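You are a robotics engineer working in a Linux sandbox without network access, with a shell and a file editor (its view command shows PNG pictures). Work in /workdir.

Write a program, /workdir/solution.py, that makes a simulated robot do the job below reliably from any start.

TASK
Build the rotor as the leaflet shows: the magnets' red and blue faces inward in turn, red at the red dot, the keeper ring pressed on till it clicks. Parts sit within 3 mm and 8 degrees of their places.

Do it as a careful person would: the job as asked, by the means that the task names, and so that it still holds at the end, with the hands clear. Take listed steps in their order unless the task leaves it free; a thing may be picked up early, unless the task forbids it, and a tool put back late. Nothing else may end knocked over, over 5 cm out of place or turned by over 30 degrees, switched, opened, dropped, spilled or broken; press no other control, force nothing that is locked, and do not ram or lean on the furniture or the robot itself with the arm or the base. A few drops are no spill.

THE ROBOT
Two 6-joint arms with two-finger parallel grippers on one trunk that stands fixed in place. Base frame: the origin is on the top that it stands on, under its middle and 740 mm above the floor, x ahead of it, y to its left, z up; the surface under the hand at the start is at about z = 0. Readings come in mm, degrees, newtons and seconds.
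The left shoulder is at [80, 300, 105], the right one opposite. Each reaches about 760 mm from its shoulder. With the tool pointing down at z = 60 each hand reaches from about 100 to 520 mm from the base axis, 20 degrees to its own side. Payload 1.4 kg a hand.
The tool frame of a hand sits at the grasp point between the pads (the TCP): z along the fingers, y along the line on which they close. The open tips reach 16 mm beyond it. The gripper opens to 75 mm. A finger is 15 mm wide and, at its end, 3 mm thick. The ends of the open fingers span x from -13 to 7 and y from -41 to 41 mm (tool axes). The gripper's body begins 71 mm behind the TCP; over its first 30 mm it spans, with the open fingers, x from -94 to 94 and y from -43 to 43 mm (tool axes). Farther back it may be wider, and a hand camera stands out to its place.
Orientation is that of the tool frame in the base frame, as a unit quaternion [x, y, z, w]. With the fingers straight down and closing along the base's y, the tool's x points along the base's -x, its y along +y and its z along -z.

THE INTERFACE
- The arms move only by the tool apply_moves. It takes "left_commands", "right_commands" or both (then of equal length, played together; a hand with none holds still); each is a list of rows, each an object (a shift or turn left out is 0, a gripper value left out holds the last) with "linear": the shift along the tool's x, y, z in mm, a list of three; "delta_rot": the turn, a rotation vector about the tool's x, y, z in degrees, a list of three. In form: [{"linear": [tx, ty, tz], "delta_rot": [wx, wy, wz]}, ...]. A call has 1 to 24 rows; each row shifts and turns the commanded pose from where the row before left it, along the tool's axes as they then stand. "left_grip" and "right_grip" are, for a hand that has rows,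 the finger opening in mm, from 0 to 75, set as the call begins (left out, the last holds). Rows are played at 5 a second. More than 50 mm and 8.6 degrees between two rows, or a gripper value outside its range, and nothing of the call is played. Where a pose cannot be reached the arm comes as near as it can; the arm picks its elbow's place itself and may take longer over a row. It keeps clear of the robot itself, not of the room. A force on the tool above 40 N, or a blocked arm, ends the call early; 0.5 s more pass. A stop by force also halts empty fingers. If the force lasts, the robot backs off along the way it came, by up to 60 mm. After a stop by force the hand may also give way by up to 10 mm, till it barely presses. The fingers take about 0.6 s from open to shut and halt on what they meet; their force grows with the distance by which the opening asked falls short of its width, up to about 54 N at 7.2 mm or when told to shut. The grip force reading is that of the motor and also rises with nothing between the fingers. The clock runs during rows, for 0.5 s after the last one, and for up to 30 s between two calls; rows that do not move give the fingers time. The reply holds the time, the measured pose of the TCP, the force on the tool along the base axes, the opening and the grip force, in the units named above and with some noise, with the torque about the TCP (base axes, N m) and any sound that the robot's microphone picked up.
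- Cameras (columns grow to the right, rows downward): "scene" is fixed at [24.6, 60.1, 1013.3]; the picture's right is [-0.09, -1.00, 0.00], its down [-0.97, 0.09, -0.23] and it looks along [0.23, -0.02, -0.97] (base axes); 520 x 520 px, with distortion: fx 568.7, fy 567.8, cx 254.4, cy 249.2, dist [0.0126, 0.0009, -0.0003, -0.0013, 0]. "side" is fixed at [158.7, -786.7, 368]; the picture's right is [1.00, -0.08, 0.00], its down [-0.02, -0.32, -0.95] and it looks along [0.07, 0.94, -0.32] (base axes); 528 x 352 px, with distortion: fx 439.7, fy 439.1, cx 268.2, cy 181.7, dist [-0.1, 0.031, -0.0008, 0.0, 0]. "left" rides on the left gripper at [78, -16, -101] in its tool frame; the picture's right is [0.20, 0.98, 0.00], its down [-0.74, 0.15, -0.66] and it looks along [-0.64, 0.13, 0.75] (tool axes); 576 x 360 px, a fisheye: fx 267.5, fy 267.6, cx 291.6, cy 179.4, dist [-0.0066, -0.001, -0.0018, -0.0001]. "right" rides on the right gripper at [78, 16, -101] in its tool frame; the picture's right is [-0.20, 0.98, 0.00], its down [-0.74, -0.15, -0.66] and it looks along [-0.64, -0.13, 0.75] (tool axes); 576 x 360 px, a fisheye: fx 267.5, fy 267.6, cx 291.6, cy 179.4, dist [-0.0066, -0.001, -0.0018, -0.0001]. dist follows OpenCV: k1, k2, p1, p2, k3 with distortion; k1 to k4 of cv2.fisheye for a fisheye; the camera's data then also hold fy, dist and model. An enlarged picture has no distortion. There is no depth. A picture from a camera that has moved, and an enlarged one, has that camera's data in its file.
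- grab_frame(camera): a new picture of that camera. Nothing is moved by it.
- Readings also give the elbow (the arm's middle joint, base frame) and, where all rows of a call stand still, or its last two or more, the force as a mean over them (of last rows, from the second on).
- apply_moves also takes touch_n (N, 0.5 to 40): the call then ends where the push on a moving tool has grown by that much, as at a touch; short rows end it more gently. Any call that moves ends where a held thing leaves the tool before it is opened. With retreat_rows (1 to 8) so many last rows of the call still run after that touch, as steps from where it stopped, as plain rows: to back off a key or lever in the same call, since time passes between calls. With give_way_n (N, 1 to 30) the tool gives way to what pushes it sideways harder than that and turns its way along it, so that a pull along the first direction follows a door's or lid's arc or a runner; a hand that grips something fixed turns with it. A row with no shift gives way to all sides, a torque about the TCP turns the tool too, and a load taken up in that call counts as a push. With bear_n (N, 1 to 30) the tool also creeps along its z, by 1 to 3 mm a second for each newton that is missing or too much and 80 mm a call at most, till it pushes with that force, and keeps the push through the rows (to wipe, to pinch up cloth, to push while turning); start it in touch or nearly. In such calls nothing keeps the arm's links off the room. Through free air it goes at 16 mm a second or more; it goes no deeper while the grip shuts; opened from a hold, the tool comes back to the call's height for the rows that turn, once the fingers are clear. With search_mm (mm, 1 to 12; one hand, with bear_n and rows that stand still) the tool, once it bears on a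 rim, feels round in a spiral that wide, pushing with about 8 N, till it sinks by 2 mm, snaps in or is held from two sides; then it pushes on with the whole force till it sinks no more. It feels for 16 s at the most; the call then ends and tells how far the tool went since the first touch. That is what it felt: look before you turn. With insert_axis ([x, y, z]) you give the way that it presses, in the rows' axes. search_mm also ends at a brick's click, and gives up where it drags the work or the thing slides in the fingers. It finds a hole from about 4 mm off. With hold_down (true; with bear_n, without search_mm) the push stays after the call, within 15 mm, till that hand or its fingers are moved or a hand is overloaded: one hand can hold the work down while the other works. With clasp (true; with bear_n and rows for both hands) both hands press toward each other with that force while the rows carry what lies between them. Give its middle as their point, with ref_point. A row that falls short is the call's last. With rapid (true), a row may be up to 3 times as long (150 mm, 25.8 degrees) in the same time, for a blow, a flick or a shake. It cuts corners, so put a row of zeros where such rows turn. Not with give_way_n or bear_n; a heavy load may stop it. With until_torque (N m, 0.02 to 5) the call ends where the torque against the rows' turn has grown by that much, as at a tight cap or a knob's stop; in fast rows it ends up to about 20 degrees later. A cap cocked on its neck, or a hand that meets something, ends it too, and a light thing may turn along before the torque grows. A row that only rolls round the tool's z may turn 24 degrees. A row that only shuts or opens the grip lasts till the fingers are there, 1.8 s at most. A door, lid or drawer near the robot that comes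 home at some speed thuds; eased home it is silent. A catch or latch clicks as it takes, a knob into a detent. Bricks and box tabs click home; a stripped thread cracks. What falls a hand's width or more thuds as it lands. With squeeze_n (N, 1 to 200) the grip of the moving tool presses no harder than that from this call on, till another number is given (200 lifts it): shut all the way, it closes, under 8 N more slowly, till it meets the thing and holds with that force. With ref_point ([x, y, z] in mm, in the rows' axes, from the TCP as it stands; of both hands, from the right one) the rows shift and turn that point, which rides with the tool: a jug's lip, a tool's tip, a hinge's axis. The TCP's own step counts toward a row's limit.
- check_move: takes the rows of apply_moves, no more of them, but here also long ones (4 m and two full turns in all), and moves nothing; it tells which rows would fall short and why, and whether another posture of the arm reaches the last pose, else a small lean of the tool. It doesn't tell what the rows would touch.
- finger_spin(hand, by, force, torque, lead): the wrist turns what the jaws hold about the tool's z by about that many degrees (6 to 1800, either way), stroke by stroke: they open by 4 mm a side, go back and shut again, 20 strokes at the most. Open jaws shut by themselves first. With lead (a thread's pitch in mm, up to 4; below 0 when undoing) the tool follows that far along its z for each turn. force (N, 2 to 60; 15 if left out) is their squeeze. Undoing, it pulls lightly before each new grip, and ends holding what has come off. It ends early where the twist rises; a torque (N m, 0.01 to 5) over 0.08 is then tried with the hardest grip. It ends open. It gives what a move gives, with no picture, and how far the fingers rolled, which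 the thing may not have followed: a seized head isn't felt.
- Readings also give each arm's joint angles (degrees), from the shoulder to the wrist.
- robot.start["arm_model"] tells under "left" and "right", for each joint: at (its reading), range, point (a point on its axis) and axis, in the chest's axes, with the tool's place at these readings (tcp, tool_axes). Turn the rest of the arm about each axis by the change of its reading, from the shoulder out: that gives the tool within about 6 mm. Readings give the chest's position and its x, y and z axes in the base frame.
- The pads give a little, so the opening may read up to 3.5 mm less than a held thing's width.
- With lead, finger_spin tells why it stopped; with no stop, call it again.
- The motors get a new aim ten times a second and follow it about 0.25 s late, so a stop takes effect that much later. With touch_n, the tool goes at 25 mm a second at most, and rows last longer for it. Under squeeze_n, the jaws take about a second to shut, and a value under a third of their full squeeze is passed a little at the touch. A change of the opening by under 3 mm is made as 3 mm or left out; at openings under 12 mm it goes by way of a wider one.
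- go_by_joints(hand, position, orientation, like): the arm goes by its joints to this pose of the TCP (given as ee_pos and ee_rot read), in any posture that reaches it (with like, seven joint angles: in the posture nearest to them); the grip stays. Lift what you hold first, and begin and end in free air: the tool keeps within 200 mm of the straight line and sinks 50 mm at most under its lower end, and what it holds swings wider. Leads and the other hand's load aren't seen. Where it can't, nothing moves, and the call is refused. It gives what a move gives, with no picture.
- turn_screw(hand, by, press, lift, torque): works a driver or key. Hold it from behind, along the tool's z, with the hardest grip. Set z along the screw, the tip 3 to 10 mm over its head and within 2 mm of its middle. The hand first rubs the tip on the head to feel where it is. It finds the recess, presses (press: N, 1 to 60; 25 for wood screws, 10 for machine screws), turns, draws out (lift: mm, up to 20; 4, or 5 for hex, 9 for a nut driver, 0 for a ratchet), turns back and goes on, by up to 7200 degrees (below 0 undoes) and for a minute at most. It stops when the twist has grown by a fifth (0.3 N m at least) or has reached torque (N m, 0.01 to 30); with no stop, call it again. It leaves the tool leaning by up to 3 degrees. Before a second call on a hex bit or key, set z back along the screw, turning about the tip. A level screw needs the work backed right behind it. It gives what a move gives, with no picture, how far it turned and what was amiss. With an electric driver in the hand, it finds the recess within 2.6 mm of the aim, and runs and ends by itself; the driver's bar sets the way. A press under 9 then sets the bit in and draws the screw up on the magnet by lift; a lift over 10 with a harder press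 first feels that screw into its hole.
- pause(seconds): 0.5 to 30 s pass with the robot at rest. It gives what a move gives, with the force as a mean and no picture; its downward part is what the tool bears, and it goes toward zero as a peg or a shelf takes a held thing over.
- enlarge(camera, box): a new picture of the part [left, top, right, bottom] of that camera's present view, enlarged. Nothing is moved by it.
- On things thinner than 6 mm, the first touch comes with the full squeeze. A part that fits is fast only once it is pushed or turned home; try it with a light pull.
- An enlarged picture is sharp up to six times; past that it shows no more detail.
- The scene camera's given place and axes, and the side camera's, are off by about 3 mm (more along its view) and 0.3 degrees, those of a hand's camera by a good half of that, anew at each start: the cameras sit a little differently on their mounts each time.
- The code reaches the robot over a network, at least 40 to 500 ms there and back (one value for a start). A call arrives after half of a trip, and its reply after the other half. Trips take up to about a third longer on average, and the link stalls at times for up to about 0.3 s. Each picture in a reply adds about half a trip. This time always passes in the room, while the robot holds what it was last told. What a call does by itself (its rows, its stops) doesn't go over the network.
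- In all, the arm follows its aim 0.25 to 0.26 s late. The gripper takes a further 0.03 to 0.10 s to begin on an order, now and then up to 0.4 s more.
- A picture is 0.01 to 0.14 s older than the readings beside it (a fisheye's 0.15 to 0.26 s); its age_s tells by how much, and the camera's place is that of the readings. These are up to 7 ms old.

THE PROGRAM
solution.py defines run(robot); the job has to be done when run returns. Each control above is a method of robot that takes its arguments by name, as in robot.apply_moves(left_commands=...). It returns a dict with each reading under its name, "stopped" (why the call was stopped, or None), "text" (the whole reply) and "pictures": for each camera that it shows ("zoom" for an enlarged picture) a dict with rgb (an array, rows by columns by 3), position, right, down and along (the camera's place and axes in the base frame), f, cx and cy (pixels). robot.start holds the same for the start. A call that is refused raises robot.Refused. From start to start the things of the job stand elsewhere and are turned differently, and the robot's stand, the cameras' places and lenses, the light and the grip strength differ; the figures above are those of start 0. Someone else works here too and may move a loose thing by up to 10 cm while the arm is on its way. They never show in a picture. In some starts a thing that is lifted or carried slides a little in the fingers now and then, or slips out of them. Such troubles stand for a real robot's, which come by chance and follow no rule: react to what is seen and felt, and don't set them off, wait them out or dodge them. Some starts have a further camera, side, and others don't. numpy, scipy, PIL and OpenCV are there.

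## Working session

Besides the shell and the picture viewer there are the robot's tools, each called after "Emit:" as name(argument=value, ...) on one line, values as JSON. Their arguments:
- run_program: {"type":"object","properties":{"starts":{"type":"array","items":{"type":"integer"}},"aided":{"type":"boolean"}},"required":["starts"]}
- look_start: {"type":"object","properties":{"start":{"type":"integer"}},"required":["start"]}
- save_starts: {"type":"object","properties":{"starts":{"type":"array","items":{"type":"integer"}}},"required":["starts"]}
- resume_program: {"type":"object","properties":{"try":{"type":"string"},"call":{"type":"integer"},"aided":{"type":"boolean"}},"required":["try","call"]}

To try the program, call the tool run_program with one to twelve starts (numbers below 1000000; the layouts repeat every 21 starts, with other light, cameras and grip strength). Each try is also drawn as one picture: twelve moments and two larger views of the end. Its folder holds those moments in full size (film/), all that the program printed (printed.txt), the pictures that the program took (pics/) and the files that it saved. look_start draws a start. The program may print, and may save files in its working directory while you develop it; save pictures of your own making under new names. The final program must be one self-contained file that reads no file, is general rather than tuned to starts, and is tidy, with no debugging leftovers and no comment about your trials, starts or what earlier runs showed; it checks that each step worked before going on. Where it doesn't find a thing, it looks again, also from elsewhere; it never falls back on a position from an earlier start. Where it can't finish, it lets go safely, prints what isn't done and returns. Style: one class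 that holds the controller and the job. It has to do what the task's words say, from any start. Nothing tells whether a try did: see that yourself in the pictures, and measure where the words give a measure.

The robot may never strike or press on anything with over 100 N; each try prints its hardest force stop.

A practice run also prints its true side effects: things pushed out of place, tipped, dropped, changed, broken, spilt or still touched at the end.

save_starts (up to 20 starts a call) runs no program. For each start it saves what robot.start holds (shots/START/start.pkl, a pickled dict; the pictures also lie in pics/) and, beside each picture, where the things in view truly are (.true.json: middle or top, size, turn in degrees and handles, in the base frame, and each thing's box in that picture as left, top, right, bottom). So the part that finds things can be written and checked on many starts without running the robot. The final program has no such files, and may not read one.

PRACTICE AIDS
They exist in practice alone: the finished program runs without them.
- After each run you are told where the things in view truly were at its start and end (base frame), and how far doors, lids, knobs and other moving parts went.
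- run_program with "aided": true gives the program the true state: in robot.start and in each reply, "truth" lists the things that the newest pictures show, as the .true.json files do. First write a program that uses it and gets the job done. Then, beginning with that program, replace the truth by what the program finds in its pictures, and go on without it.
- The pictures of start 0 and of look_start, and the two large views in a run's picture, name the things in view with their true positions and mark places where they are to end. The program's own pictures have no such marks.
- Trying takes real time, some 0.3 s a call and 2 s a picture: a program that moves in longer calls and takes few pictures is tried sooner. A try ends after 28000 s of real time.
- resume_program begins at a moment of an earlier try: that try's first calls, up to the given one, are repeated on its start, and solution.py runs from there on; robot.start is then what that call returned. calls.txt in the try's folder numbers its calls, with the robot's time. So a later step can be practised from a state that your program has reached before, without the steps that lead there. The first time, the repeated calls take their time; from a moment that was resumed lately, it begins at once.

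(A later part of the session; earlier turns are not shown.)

```bash
cd /workdir && cat dev/p4_job.py
```

```text
    # ------------------------------------------------------------------ finding the parts

    def views(self):
        """Views of the table: from above, then from the hands at several places."""
        self.park(*self.arms.values())
        yield self.look_down()
        for arm in self.arms.values():
            for y, yaw in ((400, 30), (260, 0), (140, -30)):
                self.travel(arm, at_tip([290, arm.side * y, 150], arm.side * yaw, -15))
                yield self.look(arm)

    def find(self, name, around, reach, yaws=(0,), step=2.0):
        """The frame of a part on the table, and the view that shows it best."""
        best = (-1.0,)
        for view in self.views():
            best = max(best, (*self.match(view, self.template(name), around, reach, yaws, step), view), key=first)
            self.log('find', name, best[0], best[1][:3, 3])  #DBG
            if best[0] > 0.75:
                break
        if best[0] < 0.55:
            raise Missed(f'the {name} is not seen')
        return best[1]

    def find_jig(self):
        place = self.find('jig', (350, 0), 300, range(0, 360, 10), 3.0)
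        self.park(*self.arms.values())
        view = self.look_down(carry(place, self.circle(100, 0, 8)))
        seen, quality = self.fit(view, self.jig_edges, place, [5, 5, 0.05, 0.01, 0.01, 5], 6)
        self.jig = frame(seen[:3, 3] * [1, 1, 0], turn(heading(seen[:, 0]))) if quality > 0.4 else place
        self.log('jig', quality, self.jig[:3, 3], heading(self.jig[:, 0]))  #DBG

    def find_rack(self, side):
        place = self.find('rack', self.jig[:2, 3] + [-50, side * 230], 160, range(-12, 13, 3))
        rack = SimpleNamespace(name=f'rack {side}', place=place, magnets={})
        view = self.count_magnets(rack)
        seen, quality = self.fit(view, lambda eye: self.rack_edges(rack, eye), place, [4, 4, 0.05, 0.01, 0.01, 3], 5)
        if quality > 0.4:
            rack.place = frame(seen[:3, 3] * [1, 1, 0], turn(heading(seen[:, 0])))
        self.log('rack', quality, rack.place[:3, 3], heading(rack.place[:, 0]), rack.magnets)  #DBG
        self.racks.append(rack)

    def count_magnets(self, rack):
        """Notes which slots of the rack hold a magnet, and which way round."""
        self.park(*self.arms.values())
        view = self.look_down(carry(rack.place, [[0, -RACK_HALF[1], 0], [0, RACK_HALF[1], 0]]))
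        sides = {slot: self.red_side(view, rack.place @ self.slot_frame(slot, 1)) for slot in SLOTS}
        rack.magnets = {slot: red for slot, red in sides.items() if red}
        return view

    def red_side(self, view, place):
        """To which side of place's x a standing magnet shows its red face; 0 if there is none."""
        x = np.arange(-12, 12.1, 0.4)
        grid = np.stack(np.meshgrid(x, np.linspace(-7, 7, 8), [MAGNET_HALF[2]], indexing='ij'), -1)[:, :, 0]
        classes = self.sample(view.classes[:, :, 2:4].copy(), self.pixels(view, carry(place, grid)))
        red, blue = (classes.mean(1).T + 1) * 0.2
        self.log('red_side', red.sum(), blue.sum(), red @ x / (red.sum() + 1e-6), blue @ x / (blue.sum() + 1e-6))  #DBG
        if red.sum() + blue.sum() < 2.5:
            return 0
        if min(red.sum(), blue.sum()) < 0.2:
            return int(np.sign(carry(inv(place), view.pose[:3, 3])[0] * (red.sum() - blue.sum())))
        return int(np.sign(red @ x / red.sum() - blue @ x / blue.sum()))

    def sight(self, arm, view, where, place, model):
        """Corrects the arm's pose by a fixed part in its picture, searching wider as needed. False if it isn't seen."""
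        def searches():
            if where in arm.offsets:
                yield 5, None, [4, 4, 4, 1, 1, 1]
            if arm.offsets:
                yield 11, None, [8, 8, 7, 1.5, 1.5, 2]
            yaws = heading(place[:, 0]) + np.arange(-8, 9, 4)
            yield 8, self.match(view, self.template(where.split()[0]), place[:2, 3], 36, yaws)[1], [20, 20, 20, 6, 6, 6]

        best = (0.55, None)
        for reach, start, sigma in searches():
            best = max(best, self.fit(view, model, place, sigma, reach, start, self.pose(arm)[:3, 3])[::-1], key=first)
            if best[0] > 0.8:
                break
        if best[1] is not None:
            self.register(arm, where, place, best[1])
        return best[1] is not None

    def see_jig(self, arm, view=None):
        return self.sight(arm, view or self.look(arm), 'jig', self.jig, self.jig_edges)

    def see_rack(self, arm, rack, view=None):
        return self.sight(arm, view or self.look(arm), rack.name, rack.place, lambda eye: self.rack_edges(rack, eye))

    def meet_jig(self, arm):
        """The arm's first look at the jig, which tells how far its readings are off."""
        way = (self.jig[:3, 3] - arm.points[0]) * [1, 1, 0]
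        for short, z in ((45, 100), (70, 120), (20, 90)):
            spot = self.jig[:3, 3] - way / norm(way) * short + UP * z
            poses = [(self.strain(arm, at_tip(spot, heading(way), -lean), 10) + lean, lean) for lean in range(0, 45, 5)]
            self.travel(arm, at_tip(spot, heading(way), -min(poses)[1]))
            if self.see_jig(arm):
                return
        raise Unfinished(f'the {arm.name} hand does not see the jig')

    # ------------------------------------------------------------------ holding

    def take(self, arm, where, place, grip, thickness):
        """Goes down on the part at place and lifts it. Gives its frame in the tool."""
        self.move(arm, shifted(place @ grip, UP), 4)
        self.set_grip(arm, 0, 6)
        if not max(2.0, thickness - 4) < arm.width < thickness + 4:
            raise Missed('the fingers did not close on the part')
        held, arm.load = inv(self.pose(arm)) @ place, (where, self.pose(arm))
        self.rise(arm, CLEAR, 7)
        return held

    def see_held(self, arm, view, model, held, sigma):
        """The held part's frame in the tool, measured anew: it may have slid or swung between the pads."""
        tool, pads, best = self.pose(arm), TIP - [0, 0, 4], (0.45, held)
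        for slide, swing in ((0, 0), (4, 0), (2, 10), (2, -10), (8, 0), (3, 22), (3, -22), (4, 36), (4, -36)):
            R = rot([0, swing, 0])
            guess = frame(pads - R @ pads + [0, 0, slide], R) @ held
            seen, quality = self.fit(view, lambda eye: model(eye, guess), tool @ guess, sigma, 5, None, carry(tool, TIP))
            best = max(best, (quality - 0.1 * (slide > 0), inv(tool) @ seen), key=first)
            if best[0] > (0.62 if model == self.held_ring_edges else 0.8):
                break
        self.log('held', best[0], 'moved', (inv(held) @ best[1])[:3, 3], rotvec((inv(held) @ best[1])[:3, :3]))  #DBG
        return best[1]

    def line_up(self, arm, held, goal, see):
        """Brings the held part to goal till the pictures agree. see measures the part and the place below it."""
        held, sighted = see(held)
        for _ in range(5):
            self.settle(arm, goal @ inv(held), 0.9, 3)
            held, sighted = see(held)
            miss = (self.pose(arm) @ held)[:3, 3] - goal[:3, 3]
            self.log('line_up', miss, sighted)  #DBG
            if sighted and norm(miss * [1, 1, 0.3]) < 1.2:
                break
        if not sighted:
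            raise Missed('the place for the held part is not seen')
        return held

    def let_go(self):
        """Sets what a hand holds back where it was taken, and lifts the hands clear."""
        for arm in self.arms.values():
            if arm.load:
                where, pose = arm.load
                try:
                    self.travel(arm, at_height(pose, CLEAR), where)
                    self.settle(arm, shifted(pose, UP * 16))
                    self.move(arm, pose, 3)
                except Missed:
                    pass
            if not arm.parked:
                self.release(arm, arm.width + 12)

    def release(self, arm, width):
        """Opens the fingers where they are and lifts them clear."""
        arm.load = None
        if abs(arm.bias).max() > 0.8:
            arm.bias[:] = 0
            self.move(arm, self.pose(arm))
        self.set_grip(arm, min(width, 75))
        self.rise(arm, CLEAR)

    # ------------------------------------------------------------------ the steel ring and the keeper

    def strain(self, arm, pose, margin=6.0):
        """A cost for the joints coming nearer to their ends than margin."""
        return 20 * max(0, margin - self.margin(arm, pose))

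    def crowding(self, spot):
        """A cost for fingers at that spot being near a rack or the jig."""
        gaps = [norm(np.maximum(abs(carry(inv(place), spot)[:2]) - half, 0))
                for place, half in [(self.jig, PLATE_HALF)] + [(rack.place, RACK_HALF) for rack in self.racks]]
        return 2 * max(0, 45 - min(gaps))

    def plan_round(self, part, centre):
        """The arm, its grip on the part's wall, and the part's yaws at centre and on the jig that suit that grip."""
        options = []
        for arm, yaw, lean in product(self.arms.values(), (90, -90), LEANS[:5]):
            # A finger widens toward its back, so the middle of its hold lies behind its tip.
            ahead = down(yaw)[:, 0] * 0.43 * part.grip
            grip = at_tip(ahead + [part.radius, 0, part.height - part.grip], yaw, lean)
            facing = heading(arm.points[0] - centre)
            take = min((self.strain(arm, at_height(frame(centre, turn(facing + aside)) @ grip, CLEAR))
                        + self.crowding(centre + turn(facing + aside)[:, 0] * part.radius)
                        + abs(aside) / 15, facing + aside) for aside in range(-90, 91, 30))
            # On the jig the inner finger has to come down at a pocket, between the ribs.
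            facing = heading(arm.points[0] - self.jig[:3, 3])
            turns = heading(self.jig[:, 0]) + 36 * np.arange(POLES) - heading(carry(grip, TIP)) * (part is RING)
            put = min((self.strain(arm, at_height(frame(self.jig[:3, 3], turn(angle)) @ grip, CLEAR))
                       + abs(wrap(angle - facing)) / 15, angle) for angle in turns if abs(wrap(angle - facing)) < 100)
            cost = take[0] + put[0] + lean ** 2 / 10 + norm((arm.points[0] - centre)[:2]) / 100
            options.append((cost, arm, grip, take[1], put[1]))
        self.log('plan', part.name, *[x for o in [min(options, key=first)] for x in (o[0], o[1].name, o[3], o[4])])  #DBG
        return min(options, key=first)[1:]

    def see_round(self, arm, part, place):
        """The frame of the part that lies on the table near place; corrects the arm's height and tilt by it."""
        view, yaw = self.look(arm), heading(place[:, 0])
        score, start = self.match(view, self.template(part.name), place[:2, 3], 40, [yaw])
        model = self.ring_edges if part is RING else self.keeper_edges
        seen, quality = self.fit(view, model, start, [5, 5, 4, 0.7, 0.7, 0.01], 4)
        self.log('see', part.name, score, quality, seen[:3, 3] - place[:3, 3])  #DBG
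        if score < 0.5 or quality < 0.4:
            raise Missed(f'the {part.name} is no longer where it was')
        place = frame(seen[:3, 3] * [1, 1, 0], turn(yaw))
        self.register(arm, part.name, place, seen)
        return place

    def held_ring_edges(self, eye, held=None):
        return self.steel_edges(eye)

    def held_keeper_edges(self, eye, held=None):
        return self.keeper_edges(eye)

    def cover_round(self, view, part, place):
        inner = part.radius - part.wall / 2 - 1
        outer = part.radius + part.wall / 2 + 1
        foot = RING_FLANGE + 1 if part is RING else outer
        section = [[inner, 0, 0], [inner, 0, part.height + 1], [outer, 0, part.height + 1], [foot, 0, 3], [foot, 0, 0]]
        for k in range(24):
            self.cover(view, carry(place, np.vstack([section @ turn(15 * j) for j in (k, k + 1)])))

    def see_on_jig(self, arm, part, goal):
        """The frame of the ring or the keeper as it lies on the jig, and whether that is its seat."""
        view = self.look(arm)
        model = self.steel_edges if part is RING else self.keeper_edges
        self.see_jig(arm, view)
        seen, quality = self.fit(view, model, goal, [3, 3, 4, 4, 4, 0.01], 5)
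        off, tilt = seen[:3, 3] - goal[:3, 3], np.degrees(norm(seen[:2, 2]))
        self.log('on jig', part.name, quality, off, tilt)  #DBG
        return seen, quality > 0.5 and norm(off[:2]) < 2.5 and off[2] < 3 and tilt < 2.5

    def mount(self, part):
        """Puts the ring or the keeper on the jig, holding it by its wall."""
        model = self.held_ring_edges if part is RING else self.held_keeper_edges

        def see(held):
            view = self.look(arm)
            held = self.see_held(arm, view, model, held, [2, 2, 2, 3, 3, 0.01])
            self.cover_round(view, part, self.pose(arm) @ held)
            return held, self.see_jig(arm, view)

        centre = self.find(part.name, (350, 0), 520)[:3, 3]
        arm, grip, bearing, yaw = self.plan_round(part, centre)
        place, goal = frame(centre, turn(bearing)), frame(self.jig[:3, 3] + UP * part.seat, turn(yaw))
        self.travel(arm, at_height(place @ grip, CLEAR), grip=part.wall + 28)
        place = self.see_round(arm, part, place)
        self.settle(arm, at_height(place @ grip, part.height + 12), 2)
        place = self.see_round(arm, part, place)
        self.settle(arm, at_height(place @ grip, part.height + 10), 1.5)
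        held = self.take(arm, part.name, place, grip, part.wall + 0.5)
        self.settle(arm, at_height(place @ grip, CLEAR), 4)
        self.travel(arm, at_height(goal @ inv(held), CLEAR), 'jig')
        for _ in range(4):
            held = self.line_up(arm, held, shifted(goal, UP * part.hover), see)
            self.dbg_truth('hover', self.jig[:3, 3], 20)  #DBG
            self.move(arm, shifted(goal, UP * -3) @ inv(held), 3)
            self.log(part.name, 'at', (inv(goal) @ self.pose(arm) @ held)[:3, 3])  #DBG
            if (self.pose(arm) @ held)[2, 3] - part.seat < 0.33 * part.hover:
                break
            self.rise(arm, CLEAR - 10, 5)
        else:
            raise Missed(f'the {part.name} does not go down on the jig')
        self.release(arm, part.wall + 8)
        self.ring_on = True
        self.dbg_truth('free', self.jig[:3, 3], 20)  #DBG
        if not self.see_on_jig(arm, part, goal)[1]:
            self.log('NOT SEATED')  #DBG

    def plan_press(self):
        """Tool frames that put the shut fingers on opposite sides of the keeper, leaning away from each other."""
        options = []
        for bearing in range(50, 131, 10):
            cost, poses = abs(bearing - 90) / 5, {}
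            for hand, arm in self.arms.items():
                out, ways = turn(bearing)[:, 0] * arm.side, []
                for yaw, lean in product((bearing - 90, bearing + 90), (12, 17, 22, 27)):
                    R = rot(np.cross(UP, out) * lean) @ down(yaw)
                    pose = frame(self.jig[:3, 3] + out * PRESS_R + UP * (KEEPER.seat + KEEPER.height) - R @ TIP, R)
                    ways.append((self.strain(arm, at_height(pose, CLEAR), 7) + lean, pose))
                extra, poses[hand] = min(ways, key=first)
                cost += extra
            options.append((cost, poses, bearing))
        self.log('plan press', *min(options, key=first)[::2])  #DBG
        return min(options, key=first)[1]

    def press_keeper(self):
        """Presses the keeper down evenly with both hands, ever harder, till it clicks."""
        poses = self.plan_press()
        for arm in sorted(self.arms.values(), key=lambda arm: arm.parked):
            pose = poses[arm.name]
            self.travel(arm, at_height(pose, CLEAR), 'jig', 0, alone=False)
            self.line_up(arm, inv(pose) @ self.jig, shifted(self.jig, UP * 7), lambda held: (held, self.see_jig(arm)))
        self.sounds = ''
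        self.play({hand: self.route(arm, poses[hand], 4)[-2:] for hand, arm in self.arms.items()})
        for force in (5, 8, 11, 15, 19, 24):
            pressed = self.play({hand: [arm.aim] * 15 for hand, arm in self.arms.items()}, bear_n=force)
            lowest = min(carry(self.pose(arm), TIP)[2] for arm in self.arms.values())
            if 'click' in self.sounds or not pressed or lowest < KEEPER.seat + 6:
                break
        for _ in range(5):
            if min(carry(self.pose(arm), TIP)[2] for arm in self.arms.values()) < 56:
                self.play({hand: [shifted(arm.aim, arm.aim[:3, 2] * -5 * k) for k in (1, 2, 3)]
                           for hand, arm in self.arms.items()})
        for arm in self.arms.values():
            self.rise(arm, CLEAR)
        self.dbg_truth('pressed', self.jig[:3, 3], 20)  #DBG
        if not self.see_on_jig(arm, KEEPER, shifted(self.jig, UP * KEEPER.seat))[1]:
            self.log('NOT SEATED')  #DBG
        if 'click' not in self.sounds:
            raise Missed('the keeper has not clicked')

    # ------------------------------------------------------------------ the magnets

    def pocket_frame(self, pocket, radius=POCKET_R):
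        """Where the magnet of that pocket belongs: red face inward at the dot and at every second one."""
        return self.jig @ frame(turn(36 * pocket) @ [radius, 0, PLATE_TOP + MAGNET_HALF[2]],
                                turn(36 * pocket + (0 if pocket % 2 else 180)))

    def plan_magnets(self):
        """Gives each empty pocket a magnet, an arm and a grip with which both ends of the way are in reach."""
        pockets = [k for k in ORDER if k not in self.filled]
        sources = [(rack, slot) for rack in self.racks for slot in rack.magnets]
        if len(sources) < len(pockets):
            raise Missed('a magnet is missing from the racks')
        grips = [(arm, lean, at_tip(UP * (MAGNET_HALF[2] - MAGNET_GRIP), yaw, lean))
                 for arm, yaw, lean in product(self.arms.values(), (90, -90), LEANS)]

        def strains(places):
            return np.array([[self.strain(arm, at_height(place @ grip, CLEAR)) for arm, _, grip in grips]
                             for place in places])

        cost = (strains(map(self.pocket_frame, pockets))[:, None] + [lean ** 2 / 20 for _, lean, _ in grips]
                + strains(rack.place @ self.slot_frame(slot, rack.magnets[slot]) for rack, slot in sources))
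        self.plan = {pockets[i]: (*grips[cost[i, j].argmin()][::2], *sources[j])
                     for i, j in zip(*linear_sum_assignment(cost.min(2)))}
        self.log('plan', *['%d:%s%d(%.0f)' % (pockets[i], grips[cost[i, j].argmin()][0].name[0], grips[cost[i, j].argmin()][1], cost[i, j].min()) for i, j in zip(*linear_sum_assignment(cost.min(2)))])  #DBG

    def take_magnet(self, arm, grip, rack, slot):
        place = rack.place @ self.slot_frame(slot, rack.magnets[slot])
        self.travel(arm, at_height(place @ grip, CLEAR), rack.name, 24)
        self.see_rack(arm, rack)
        self.settle(arm, at_height(place @ grip, 45), 2)
        if not self.see_rack(arm, rack):
            raise Missed('the rack is not seen from the hand')
        self.settle(arm, at_height(place @ grip, 42), 1.0)
        del rack.magnets[slot]
        return self.take(arm, rack.name, place, grip, 2 * MAGNET_HALF[0])

    def held_magnet_edges(self, eye, held):
        """The edges of a held magnet that the fingers leave in sight."""
        edges = self.magnet_edges(eye)
        points, camera = carry(held, edges[:, :3]), carry(held, eye)
        at_fingers = points + (camera - points) * (7 - points[:, :1]) / (camera[0] - points[:, :1])
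        return edges[(points[:, 0] > 7) | (at_fingers[:, 2] > TIP[2] + 1)]

    def see_pocket(self, arm, pocket):
        """How far the pocket's magnet stands above its seat; None if it isn't seen there."""
        def top_edges(eye):
            edges = self.magnet_edges(eye)
            return edges[edges[:, 2] > MAGNET_HALF[2] - 5]

        self.see_jig(arm)
        place, best = self.pocket_frame(pocket), (0.5, None)
        view = self.look(arm, carry(place, self.circle(32, 20, 6)))
        for height in (0, 6, 12):
            seen, quality = self.fit(view, top_edges, shifted(place, UP * height), [1, 0.5, 5, 0.5, 0.5, 0.5], 4)
            best = max(best, (quality, seen[2, 3] - place[2, 3]), key=first)
            if best[0] > 0.75:
                break
        self.log('pocket', pocket, *best)  #DBG
        return best[1]

    def insert_magnet(self, arm, held, pocket):
        """Lowers the held magnet a little inside the ring's rim, then outward into the pocket, and lets it drop home."""
        def see(held):
            outline = np.vstack([self.circle(20, z, 6) for z in (-18, 18)])
            close = self.look(arm, carry(self.pose(arm) @ held, outline), masked=False)
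            held = self.see_held(arm, close, self.held_magnet_edges, held, [1, 2, 2, 5, 1, 1])
            view = self.look(arm)
            self.cover(view, carry(self.pose(arm) @ held, np.array(list(product((-1, 1), repeat=3))) * (MAGNET_HALF + 1)))
            return held, self.see_jig(arm, view)

        def proud():
            return (self.pose(arm) @ held)[2, 3] - goal[2, 3]

        entry, goal = self.pocket_frame(pocket, POCKET_R - 1.8), self.pocket_frame(pocket)
        self.travel(arm, at_height(entry @ inv(held), CLEAR), 'jig')
        for _ in range(4):
            held = self.line_up(arm, held, shifted(entry, UP * 35), see)
            self.move(arm, shifted(entry, UP * 20) @ inv(held), 4)
            self.log('mid', (inv(goal) @ self.pose(arm) @ held)[:3, 3])  #DBG
            if proud() < 26:
                self.move(arm, at_height(goal @ inv(held), RING_TOP + 1.5), 3)
                self.log('low', (inv(goal) @ self.pose(arm) @ held)[:3, 3], carry(self.pose(arm), TIP)[2])  #DBG
                if carry(self.pose(arm), TIP)[2] < RING_TOP + 4.5 or proud() < 9:
                    return self.release(arm, 14)
            self.log('BLOCKED')  #DBG
            self.rise(arm, CLEAR - 4, 5)
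        raise Missed('a magnet does not go into its pocket')

    def fit_magnet(self, pocket):
        if pocket not in self.plan:
            for rack in self.racks:
                self.count_magnets(rack)
            self.plan_magnets()
        arm, grip, rack, slot = self.plan.pop(pocket)
        self.insert_magnet(arm, self.take_magnet(arm, grip, rack, slot), pocket)
        self.filled.add(pocket)
        self.set_grip(arm, 30, 2)
        proud = self.see_pocket(arm, pocket)
        if proud is None or proud > 2.5:
            self.log('NOT SEATED')  #DBG
            self.dbg_truth('free', self.jig[:3, 3])  #DBG

    # ------------------------------------------------------------------ the job

    def persist(self, step, *arguments):
        """Does a step; after a miss lets go and does it again."""
        for _ in range(5):
            try:
                return step(*arguments)
            except Missed as miss:
                reason = str(miss)
                self.log('MISSED', reason)  #DBG
                self.dbg_save('missed')  #DBG
                self.let_go()
        raise Unfinished(reason)

    def run(self):
        try:
            for arm in self.arms.values():
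                self.calibrate_camera(arm)
            self.persist(self.find_jig)
            for side in (1, -1):
                self.persist(self.find_rack, side)
            for hand in ('right', 'left'):
                self.meet_jig(self.arms[hand])
            self.persist(self.mount, RING)
            self.dbg_save('magnets')  #DBG
            for pocket in ORDER:
                self.persist(self.fit_magnet, pocket)
            self.dbg_save('keeper')  #DBG
            self.persist(self.mount, KEEPER)
            self.persist(self.press_keeper)
            print('The rotor is built.')
        except Unfinished as reason:
            print('Not done:', reason)
        self.park(*self.arms.values())
```

```bash
cd /workdir && cat dev/p2_vision.py && cat dev/p5_dbg.py && cat dev/build.py
```

```text
    # ------------------------------------------------------------------ pictures

    @staticmethod
    def camera_frame(picture):
        axes = np.array([picture['right'], picture['down'], picture['along']]).T
        return frame(picture['position'], Rotation.from_matrix(axes).as_matrix())

    @staticmethod
    def project(lens, points):
        """Pixels of points given in the camera's frame."""
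        x, y, z = np.moveaxis(points, -1, 0)
        if lens.get('model') == 'fisheye':
            r = np.hypot(x, y) + 1e-9
            angle = np.arctan2(r, z)
            scale = angle * np.polyval([*lens['dist'][::-1], 1], angle ** 2) / r
            a, b = x * scale, y * scale
        else:
            a, b = np.clip([x, y] / np.maximum(z, 1e-3), -4, 4)
            if lens.get('dist') is not None:
                k1, k2, p1, p2, k3 = lens['dist']
                r2 = a * a + b * b
                scale = np.polyval([k3, k2, k1, 1], r2)
                a, b = (a * scale + 2 * p1 * a * b + p2 * (r2 + 2 * a * a),
                        b * scale + 2 * p2 * a * b + p1 * (r2 + 2 * b * b))
        return np.stack([lens['cx'] + lens['f'] * a, lens['cy'] + lens.get('fy', lens['f']) * b], -1)

    @staticmethod
    def sample(image, pixels):
        """The image at the given pixels; zero outside it."""
        flat = pixels.reshape(-1, 2).astype(np.float32)
        grid = np.pad(flat, ((0, 1024 - len(flat) % 1024), (0, 0))).reshape(-1, 1024, 2)
        values = cv2.remap(image, grid, None, cv2.INTER_LINEAR).reshape((-1,) + image.shape[2:])
        return values[:len(flat)].reshape(pixels.shape[:-1] + image.shape[2:])

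    def make_view(self, picture, pose):
        """A picture with its camera's pose, its colour classes (-1 to 1) and a mask of usable pixels."""
        rgb = np.asarray(picture['rgb'], np.float32)
        r, g, b = np.moveaxis(cv2.GaussianBlur(rgb, (0, 0), 0.7), -1, 0)
        level = (r + g + b) / 3 + 10
        low, high = np.minimum(np.minimum(r, g), b), np.maximum(np.maximum(r, g), b)
        rg, gb = (r - g) / level, (g - b) / level
        classes = np.dstack([
            (-rg - 0.2) / 0.1,
            np.minimum((low - 110) / 30, (0.3 - (high - low) / level) / 0.1),
            (np.minimum(rg, rg + gb) - 0.45) / 0.15,
            (np.minimum(-gb, -rg - gb) - 0.3) / 0.12,
            np.min([(rg - 0.02) / 0.05, (0.45 - rg) / 0.1, (gb - 0.08) / 0.06, (0.36 - gb) / 0.07], axis=0),
            np.minimum((gb - 0.36) / 0.07, (rg + 0.12) / 0.08)])
        clear = np.zeros(rgb.shape[:2], np.float32)
        clear[4:-4, 4:-4] = 1
        return SimpleNamespace(lens=picture, rgb=rgb, classes=np.clip(classes, -1, 1), clear=clear, pose=pose)

    def pixels(self, view, points):
        return self.project(view.lens, carry(inv(view.pose), points))

    def cover(self, view, points):
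        """Masks out the convex body with these corners."""
        outline = cv2.convexHull(np.round(self.pixels(view, points)).astype(np.int32))
        cv2.fillConvexPoly(view.clear, outline, 0)

    def match(self, view, template, around, reach, yaws=(0,), step=2.0):
        """Slides a colour template over the table. Gives the best score and that frame."""
        points, weights = template
        n = int(reach / step)
        pad = int(np.hypot(*points[:, :2].T).max() / step) + 2
        axis = np.arange(-n - pad, n + pad + 1) * step
        layers = {}
        for z in np.unique(points[:, 2]):
            grid = np.stack(np.meshgrid(around[0] + axis, around[1] + axis, [z], indexing='ij'), -1)[:, :, 0]
            uv = self.pixels(view, grid)
            clear = self.sample(view.clear, uv)
            layers[z] = clear, [clear * self.sample(c.copy(), uv) for c in np.moveaxis(view.classes, -1, 0)]
        best = (-np.inf, None)
        for yaw in yaws:
            total, seen = np.zeros((2, 2 * n + 1, 2 * n + 1), np.float32)
            cells = np.round(points @ turn(yaw).T / step).astype(int) + pad
            for (i, j, _), z, weight in zip(cells, points[:, 2], weights):
                window = np.s_[i:i + 2 * n + 1, j:j + 2 * n + 1]
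                for k in np.flatnonzero(weight):
                    total += np.float32(weight[k]) * layers[z][1][k][window]
                seen += np.float32(abs(weight).sum()) * layers[z][0][window]
            score = total / np.maximum(seen, 0.55 * abs(weights).sum())
            i, j = np.unravel_index(score.argmax(), score.shape)
            if score[i, j] > best[0]:
                best = (score[i, j], frame([around[0] + (i - n) * step, around[1] + (j - n) * step, 0], turn(yaw)))
        return best

    def find_edges(self, view, local, edges, reach):
        """Seeks each model edge across itself, within reach pixels. local: the model in the camera's frame."""
        uv, along, out = (self.project(view.lens, carry(local, edges[:, :3] + 0.3 * shift))
                          for shift in (0, edges[:, 3:6], edges[:, 6:9]))
        along = (along - uv) / (norm(along - uv, axis=1, keepdims=True) + 1e-9)
        across = along[:, ::-1] * [-1, 1]
        across *= np.where(np.sum(across * (out - uv), 1) < 0, -1, 1)[:, None]
        steps = np.arange(-reach - 2, reach + 2.1, 0.5)
        scan = uv[:, None] + across[:, None] * steps[:, None]
        profile = np.mean([self.sample(view.rgb, scan + k * along[:, None]) for k in (-1, 0, 1)], axis=0)
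        slope = 2 * gaussian_filter1d(np.einsum('nsc,nc->ns', profile, edges[:, 9:]), 1.6, order=1, mode='nearest')
        before, here, after, steps = slope[:, :-2], slope[:, 1:-1], slope[:, 2:], steps[1:-1]
        peak = (here >= before) & (here > after) & (here > 3) & (abs(steps) <= reach)
        peak &= self.sample(view.clear, scan[:, 1:-1]) > 0.5
        best = np.where(peak, here * np.exp(-(steps / reach) ** 2), 0).argmax(1)
        at = np.arange(len(uv)), best
        fine = 0.25 * (before[at] - after[at]) / np.minimum(before[at] - 2 * here[at] + after[at], -1e-6)
        seen = self.sample(view.clear, uv) > 0.5
        return uv + across * (steps[best] + fine)[:, None], across, seen, seen & peak[at]

    def fit(self, view, model, place, sigma, reach, start=None, pivot=None):
        """Fits a part's edges. place is its expected frame, sigma how far it may be from that along
        and about its own axes (turning about pivot), reach how far the search begins (mm).
        Gives its frame as the view sees it and the share of its visible edges that were found."""
        pivot = frame(np.zeros(3) if pivot is None else carry(inv(place), pivot), np.eye(3))
        base, back, sigma = inv(view.pose) @ place @ pivot, inv(pivot), np.asarray(sigma, float)

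        def local(x):
            return base @ frame(x[:3], rot(x[3:])) @ back

        def misses(x):
            return np.sum((self.project(view.lens, carry(local(x), points)) - found) * across, 1)

        begin = back @ inv(place) @ (place if start is None else start) @ pivot
        x = np.r_[begin[:3, 3], rotvec(begin[:3, :3])]
        widest = reach * view.lens['f'] / norm(local(x)[:3, 3])
        for scan in np.geomspace(max(widest, 3), 2, 7):
            edges = model(inv(local(x))[:3, 3])
            found, across, seen, hit = self.find_edges(view, local(x), edges, scan)
            points, found, across = edges[hit, :3], found[hit], across[hit]
            spread = max(0.6, scan / 3.5)
            for _ in range(3):
                miss = misses(x)
                J = np.array([misses(x + 1e-3 * d) - miss for d in np.eye(6)]).T * 1e3
                weight = 1 / ((1 + (miss / spread) ** 2) * 4 * spread) ** 2
                x -= np.linalg.solve(J.T @ (J * weight[:, None]) + np.diag(sigma ** -2),
                                     J.T @ (weight * miss) + x / sigma ** 2)
        quality = np.sum(abs(misses(x)) < 1.2) / max(seen.sum(), 0.25 * len(edges))
        self.dbg_fit(view, local(x), edges, seen, hit, misses(x), x, quality)  #DBG
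        return view.pose @ local(x), quality

    # ------------------------------------------------------------------ models of the parts

    @staticmethod
    def circle(radius, z, count):
        angles = np.linspace(0, 2 * np.pi, count, endpoint=False)
        return np.c_[radius * np.cos(angles), radius * np.sin(angles), np.full(count, z)]

    @staticmethod
    def line_edge(middle, half, out, colour, step=2.0):
        """Edge rows (point, tangent, outward, colour change) from middle - half to middle + half."""
        half = np.asarray(half, float)
        spots = np.linspace(-1, 1, max(2, int(2 * norm(half) / step) + 1))[:, None]
        return np.c_[middle + spots * half, np.tile(np.r_[half / norm(half), out, colour], (len(spots), 1))]

    def round_edge(self, radius, z, sense, colour, step=2.5):
        """Edge rows of a circle whose outward is away from its axis (sense 1) or toward it (-1)."""
        points = self.circle(radius, z, int(2 * np.pi * radius / step))
        radial = points * [1, 1, 0] / radius
        return np.c_[points, np.cross(UP, radial), sense * radial, np.tile(colour, (len(points), 1))]

    def slab_edges(self, half, foot, top, eye, colour):
        """The outline of a slab on the table."""
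        edges = []
        for k in range(4):
            out, along = turn(90 * k).T[:2]
            middle = out * half[k % 2] + UP * (foot if eye @ out > half[k % 2] else top)
            edges.append(self.line_edge(middle, along * (half[1 - k % 2] - 3), out, colour, 3.0))
        return np.vstack(edges)

    @staticmethod
    def radius_at(points, eye, z):
        """How far from the axis the sight lines to these points pass the height z."""
        share = (z - points[:, 2]) / (eye[2] - points[:, 2])
        return norm((points + (eye - points) * share[:, None])[:, :2], axis=1)

    def finger_edges(self, width):
        """The outline of the dark fingers in the tool frame."""
        edges = []
        for side in (1, -1):
            for start, end, out in (((5.5, 0, 16), (-5.5, 0, 16), (0, -1, 1)), ((-5.5, 0, 16), (-22.7, 0, -4), (0, -1, 0)),
                                    ((5.8, 2.8, 15), (5.85, 7.4, -11.2), (0, 1, 0)),
                                    ((5.85, 7.4, -11.2), (6.2, 14, -28), (0, 1, 0)),
                                    ((5.5, 0.3, 16), (5.5, 2.2, 16), (1, 0, 1))):
                start, end, out = np.add([start, end, out], [[0, width / 2, 0]] * 2 + [[0, 0, 0]]) * [1, side, 1]
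                half = (end - start) * 0.38
                edges.append(self.line_edge((start + end) / 2, half, out, -TO_DARK, min(1.5, norm(half) / 2.1)))
        return np.vstack(edges)

    def jig_edges(self, eye):
        hub = [self.round_edge(DOT_R, HUB_TOP, 1, 0.7 * TO_GREEN, 1.2) + np.r_[DOT_AT, np.zeros(11)]]
        for k in range(POLES):
            out, along = turn(36 * k).T[:2]
            top, shoulder = out * HUB_TOP_R + UP * HUB_TOP, out * HUB_R + UP * HUB_SHOULDER
            chamfer = np.cross(shoulder - eye, top - eye) @ along / norm(top - eye)
            if not 0 < chamfer < 1.8:
                hub.append(self.line_edge(top, along * 10, out, TO_DARK))
            if chamfer > 0 and eye @ out < HUB_R - 5 and k not in self.filled:
                hub.append(self.line_edge(shoulder, along * 9, out, TO_DARK))
        hub, plate = np.vstack(hub), self.slab_edges((PLATE_HALF, PLATE_HALF), 1.5, PLATE_TOP - 1, eye, TO_GREEN)
        if self.ring_on:
            hub = hub[self.radius_at(hub[:, :3], eye, RING_TOP + 3) < (43 if self.filled else 50)]
            plate = plate[self.radius_at(plate[:, :3], eye, RING_TOP + 3) > KEEPER_OUT + 1]
        return np.vstack([hub, plate])

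    def magnet_edges(self, eye):
        """The outline of a magnet and the line where its two colours meet."""
        edges = []
        for a in range(3):
            b, c = (a + 1) % 3, (a + 2) % 3
            for sb, sc in ((1, 1), (1, -1), (-1, 1), (-1, -1)):
                faces = [sb * np.eye(3)[b], sc * np.eye(3)[c]]
                corner = sum(faces) * MAGNET_HALF
                shown = [(eye - corner) @ face > 0 for face in faces]
                if shown[0] == shown[1]:
                    continue
                out = np.cross(np.eye(3)[a], corner - eye)
                out *= np.sign(out @ corner) / norm(out)
                if a == 0:
                    edges += [self.line_edge(corner + [x, 0, 0], [0.6, 0, 0], out, colour, 0.4)
                              for x, colour in ((1.3, TO_GREEN), (-1.3, OFF_BLUE))]
                else:
                    edges.append(self.line_edge(corner, np.eye(3)[a] * (MAGNET_HALF[a] - 1.5), out,
                                                TO_GREEN if corner[0] > 0 else OFF_BLUE))
        for a, b in ((1, 2), (2, 1)):
            if abs(eye[a]) > MAGNET_HALF[a]:
                edges.append(self.line_edge(np.eye(3)[a] * np.sign(eye[a]) * MAGNET_HALF[a],
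                                            np.eye(3)[b] * (MAGNET_HALF[b] - 1.5), [1, 0, 0], BLUE_TO_RED))
        return np.vstack(edges)

    def placed_edges(self, model, place, eye):
        """A model's edges when it stands at the frame place."""
        edges, R = model(carry(inv(place), eye)), place[:3, :3]
        return np.c_[carry(place, edges[:, :3]), edges[:, 3:6] @ R.T, edges[:, 6:9] @ R.T, edges[:, 9:]]

    def rack_edges(self, rack, eye):
        edges = [self.slab_edges(RACK_HALF, 0, RACK_THICK, eye, TO_GREEN)]
        for slot, red in rack.magnets.items():
            magnet = self.placed_edges(self.magnet_edges, self.slot_frame(slot, red), eye)
            edges.append(magnet[magnet[:, 2] > SLOT_Z + 6])
        return np.vstack(edges)

    @staticmethod
    def slot_frame(slot, red):
        """A magnet's frame in its rack; red is the sign of the rack's x that its red face looks to."""
        return frame([0, slot, SLOT_Z], turn(0 if red > 0 else 180))

    def ring_edges(self, eye):
        """The steel ring: the edges where grey steel meets the table or its mirror image."""
        rim_in = self.round_edge(RING_IN + 0.4, RING_HEIGHT, -1, TO_GREEN)
        rim_out = self.round_edge(RING_OUT - 0.2, RING_HEIGHT, 1, TO_GREEN)
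        flange = self.round_edge(RING_FLANGE, FLANGE_HEIGHT / 2, 1, TO_GREEN)
        rim_out = rim_out[self.radius_at(rim_out[:, :3], eye, FLANGE_HEIGHT) > RING_FLANGE + 1]
        flange = flange[self.radius_at(flange[:, :3], eye, RING_HEIGHT) > RING_OUT + 1.5]
        return np.vstack([rim_in, rim_out, flange])

    def steel_edges(self, eye):
        """The steel ring before any ground: the edges of its light rim and flange."""
        flange = self.round_edge(RING_FLANGE, FLANGE_HEIGHT - 1, 1, OFF_STEEL)
        return np.vstack([self.round_edge(RING_IN + 0.4, RING_HEIGHT, -1, OFF_STEEL),
                          self.round_edge(RING_OUT - 0.2, RING_HEIGHT, 1, OFF_STEEL),
                          flange[self.radius_at(flange[:, :3], eye, RING_HEIGHT) > RING_OUT + 1.5]])

    def keeper_edges(self, eye):
        """The keeper's outline, outside and in."""
        edges = []
        for radius, sense, low in ((KEEPER_OUT, 1, 0.0), (KEEPER_IN, -1, KEEPER_HEIGHT - 4)):
            edge = self.round_edge(radius, KEEPER_HEIGHT, sense, OFF_YELLOW)
            edge[np.sum((eye - edge[:, :3]) * edge[:, 6:9], 1) > 0, 2] = low
            edges.append(edge)
        return np.vstack(edges)

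    def template(self, name):
        """Points of a part and of its surround, each with the colour classes expected there."""
        ring = self.circle
        if name == 'jig':
            square = ring(1, 0, 40) / abs(ring(1, 0, 40)).max(1, keepdims=True)
            parts = [(ring(28, HUB_TOP, 20), WHITE), (ring(37, HUB_TOP, 40), WHITE),
                     (ring(3.5, HUB_TOP, 16) + [DOT_AT, 0, 0], RED), (ring(66, PLATE_TOP, 40), -(GREEN + WHITE) / 2),
                     (square * 75 + UP * PLATE_TOP, -GREEN), (square * 86, GREEN)]
        elif name == 'rack':
            def row(x):
                return np.c_[np.full(28, x), np.linspace(-108, 108, 28), np.full(28, 2.0)]
            end = np.c_[np.linspace(-16, 16, 12), np.zeros(12), np.full(12, 2.0)]
            parts = [(row(x), WOOD - GREEN) for x in (-17, -13, 13, 17)] + [(row(x), GREEN) for x in (-24, 24)]
            parts += [(end + [0, y, 0], 2 * GREEN) for y in (-121, -116, 116, 121)]
            parts += [(end + [0, y, 0], WOOD - GREEN) for y in (-109, 109)]
        elif name == 'ring':
            parts = [(ring(54, RING_HEIGHT, 72), -2 * GREEN), (ring(60, FLANGE_HEIGHT, 48), -GREEN),
                     (ring(22, 0, 24), GREEN), (ring(45, RING_HEIGHT, 36), GREEN), (ring(72, FLANGE_HEIGHT, 48), GREEN),
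                     (ring(54, FLANGE_HEIGHT, 24), -YELLOW)]
        else:
            parts = [(ring(r, KEEPER_HEIGHT, 48), YELLOW) for r in (48, 53, 58)]
            parts += [(ring(r, KEEPER_HEIGHT / 2, 48), -YELLOW) for r in (38, 68)]
        return (np.vstack([points for points, _ in parts]),
                np.vstack([np.tile(weight, (len(points), 1)) for points, weight in parts]))

    # DEBUG
    npic = 0
    looks = []

    def log(self, *a):
        np.set_printoptions(suppress=True, precision=1, linewidth=200)
        with open('log.txt', 'a') as f:
            print('[%5.0f p%d]' % (self.reply['time_s'], self.npic), *[('%.2f' % x if isinstance(x, (float, np.floating)) else x) for x in a], file=f)

    def dbg_call(self, aims, grip):
        self.ncall = getattr(self, 'ncall', 0) + 1
        std = ('ee_pos', 'ee_rot', 'wrist_force', 'moment', 'gripper_', 'joint angles', 'elbow', 'chest', 'time_s', 'joints allow', 'mean force', 'stopped')
        extra = ['!!' + l for l in self.reply['text'].split('\n') if l and not any(k in l.split(':')[0] for k in std)]
        for h in aims:
            a = self.arms[h]; T = self.pose(a)
            self.log('  mv', h[0], len(aims[h]), 'tip', carry(T, TIP), 'tilt', rotvec(T[:3, :3] @ down(heading(-T[:, 0])).T)[:2], 'yaw %.1f' % heading(-T[:, 0]), 'w', a.width, 'F', self.reply[h + '_wrist_force'], self.reply['stopped'] or '', *extra)

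    def dbg_look(self, arm, view):
        self.npic += 1
        self.looks.append(dict(n=self.npic, hand=arm and arm.name, lens={k: v for k, v in view.lens.items() if k != 'rgb'}, pose=view.pose, tool=arm and self.pose(arm), width=arm and arm.width,
                               shift=arm and arm.mount_fix, jig=self.jig, racks=pickle.dumps(self.racks), filled=set(self.filled), ring_on=self.ring_on, fits=[], time=self.reply['time_s']))
        pickle.dump(self.looks[:-1] if self.npic % 5 else self.looks, open('looks.pkl', 'wb'))

    def dbg_fit(self, view, local, edges, seen, hit, miss, x, quality):
        im = view.rgb.astype(np.uint8)[:, :, ::-1]; s = 2 if view.lens.get('model') else 1.5
        im = cv2.resize(im, None, fx=s, fy=s, interpolation=cv2.INTER_CUBIC)
        m = cv2.resize(view.clear, im.shape[1::-1], interpolation=cv2.INTER_NEAREST).astype(np.uint8)
        cv2.drawContours(im, cv2.findContours(m, cv2.RETR_LIST, cv2.CHAIN_APPROX_NONE)[0], -1, (128, 128, 128), 1)
        st = seen.astype(int); st[np.flatnonzero(hit)[abs(miss) < 1.2]] = 2
        for u, k in zip(self.project(view.lens, carry(local, edges[:, :3])), st):
            if abs(u).max() < 3000:
                cv2.circle(im, tuple(int(v) for v in np.round((u + .5) * s - .5)), 1, [(255, 160, 0), (255, 0, 255), (0, 255, 255)][k], -1)
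        n = len(self.looks[-1]['fits']) if self.looks else 0
        if self.looks: self.looks[-1]['fits'].append((local, x, quality))
        cv2.imwrite('fit_%03d_%d.jpg' % (self.npic, n), im, [cv2.IMWRITE_JPEG_QUALITY, 88])
        self.log('fit', x, 'q', quality, 'n', int(seen.sum()))

    def dbg_truth(self, what, near, r=70):
        if 'truth' not in self.reply: return
        t = self.robot.grab_frame(camera='scene').get('truth') or []; self.npic += 1
        for x in t:
            if norm(np.array(x['centre'][:2]) - near[:2]) < r:
                self.log('   TRUTH', what, x['name'][:7], x['centre'], 'yaw', x.get('yaw'), 'tilt', x.get('tilt'), x.get('foot_top_z'))

    def dbg_side(self, points):
        lens = self.lenses.get('side')
        if lens:
            self.robot.enlarge(camera='side', box=self.box_round(lens, self.camera_frame(lens), points)); self.npic += 1

    def dbg_save(self, name):
        d = {k: v for k, v in self.__dict__.items() if k not in ('robot',)}
        d['lenses'] = {k: dict(v, rgb=np.zeros(v['rgb'].shape[:2], bool)) for k, v in self.lenses.items()}
        d['reply'] = {k: v for k, v in self.reply.items() if k not in ('pictures', 'truth')}
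        pickle.dump(d, open('state_%s_%d.pkl' % (name, self.robot.n), 'wb'))
        self.log('STATE', name, self.robot.n)

    def dbg_load(self):
        import base64, zlib
        self.__dict__.update(pickle.loads(zlib.decompress(base64.b64decode(RESUME)))); self.npic = 0


class Counted:
    def __init__(self, robot):
        self.r, self.n, self.start, self.Refused = robot, 0, robot.start, robot.Refused

    def __getattr__(self, name):
        def call(**k):
            self.n += 1
            return getattr(self.r, name)(**k)
        return call

RESUME = None
import sys,re
final='final' in sys.argv
job=[a for a in sys.argv[1:] if a.endswith('.py')] or ['dev/p4_job.py']
if 'dev/p4_job.py' not in job and 'only' not in sys.argv: job=['dev/p4_job.py']+job
parts=['dev/p1_head.py','dev/p3_motion.py','dev/p2_vision.py']+job+([] if final else ['dev/p5_dbg.py'])
s=''.join(open(p).read() for p in parts)+'\ndef run(robot):\n    RotorBuilder(robot).run()\n'
for a in sys.argv[1:]:
    if a.endswith('.pkl'):
        import base64,zlib
        s=s.replace('RESUME = None','RESUME = %r'%base64.b64encode(zlib.compress(open(a,'rb').read())))
if final: s=''.join(l for l in s.splitlines(True) if '#DBG' not in l)
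open('solution.py','w').write(s); compile(s,'solution.py','exec')
```

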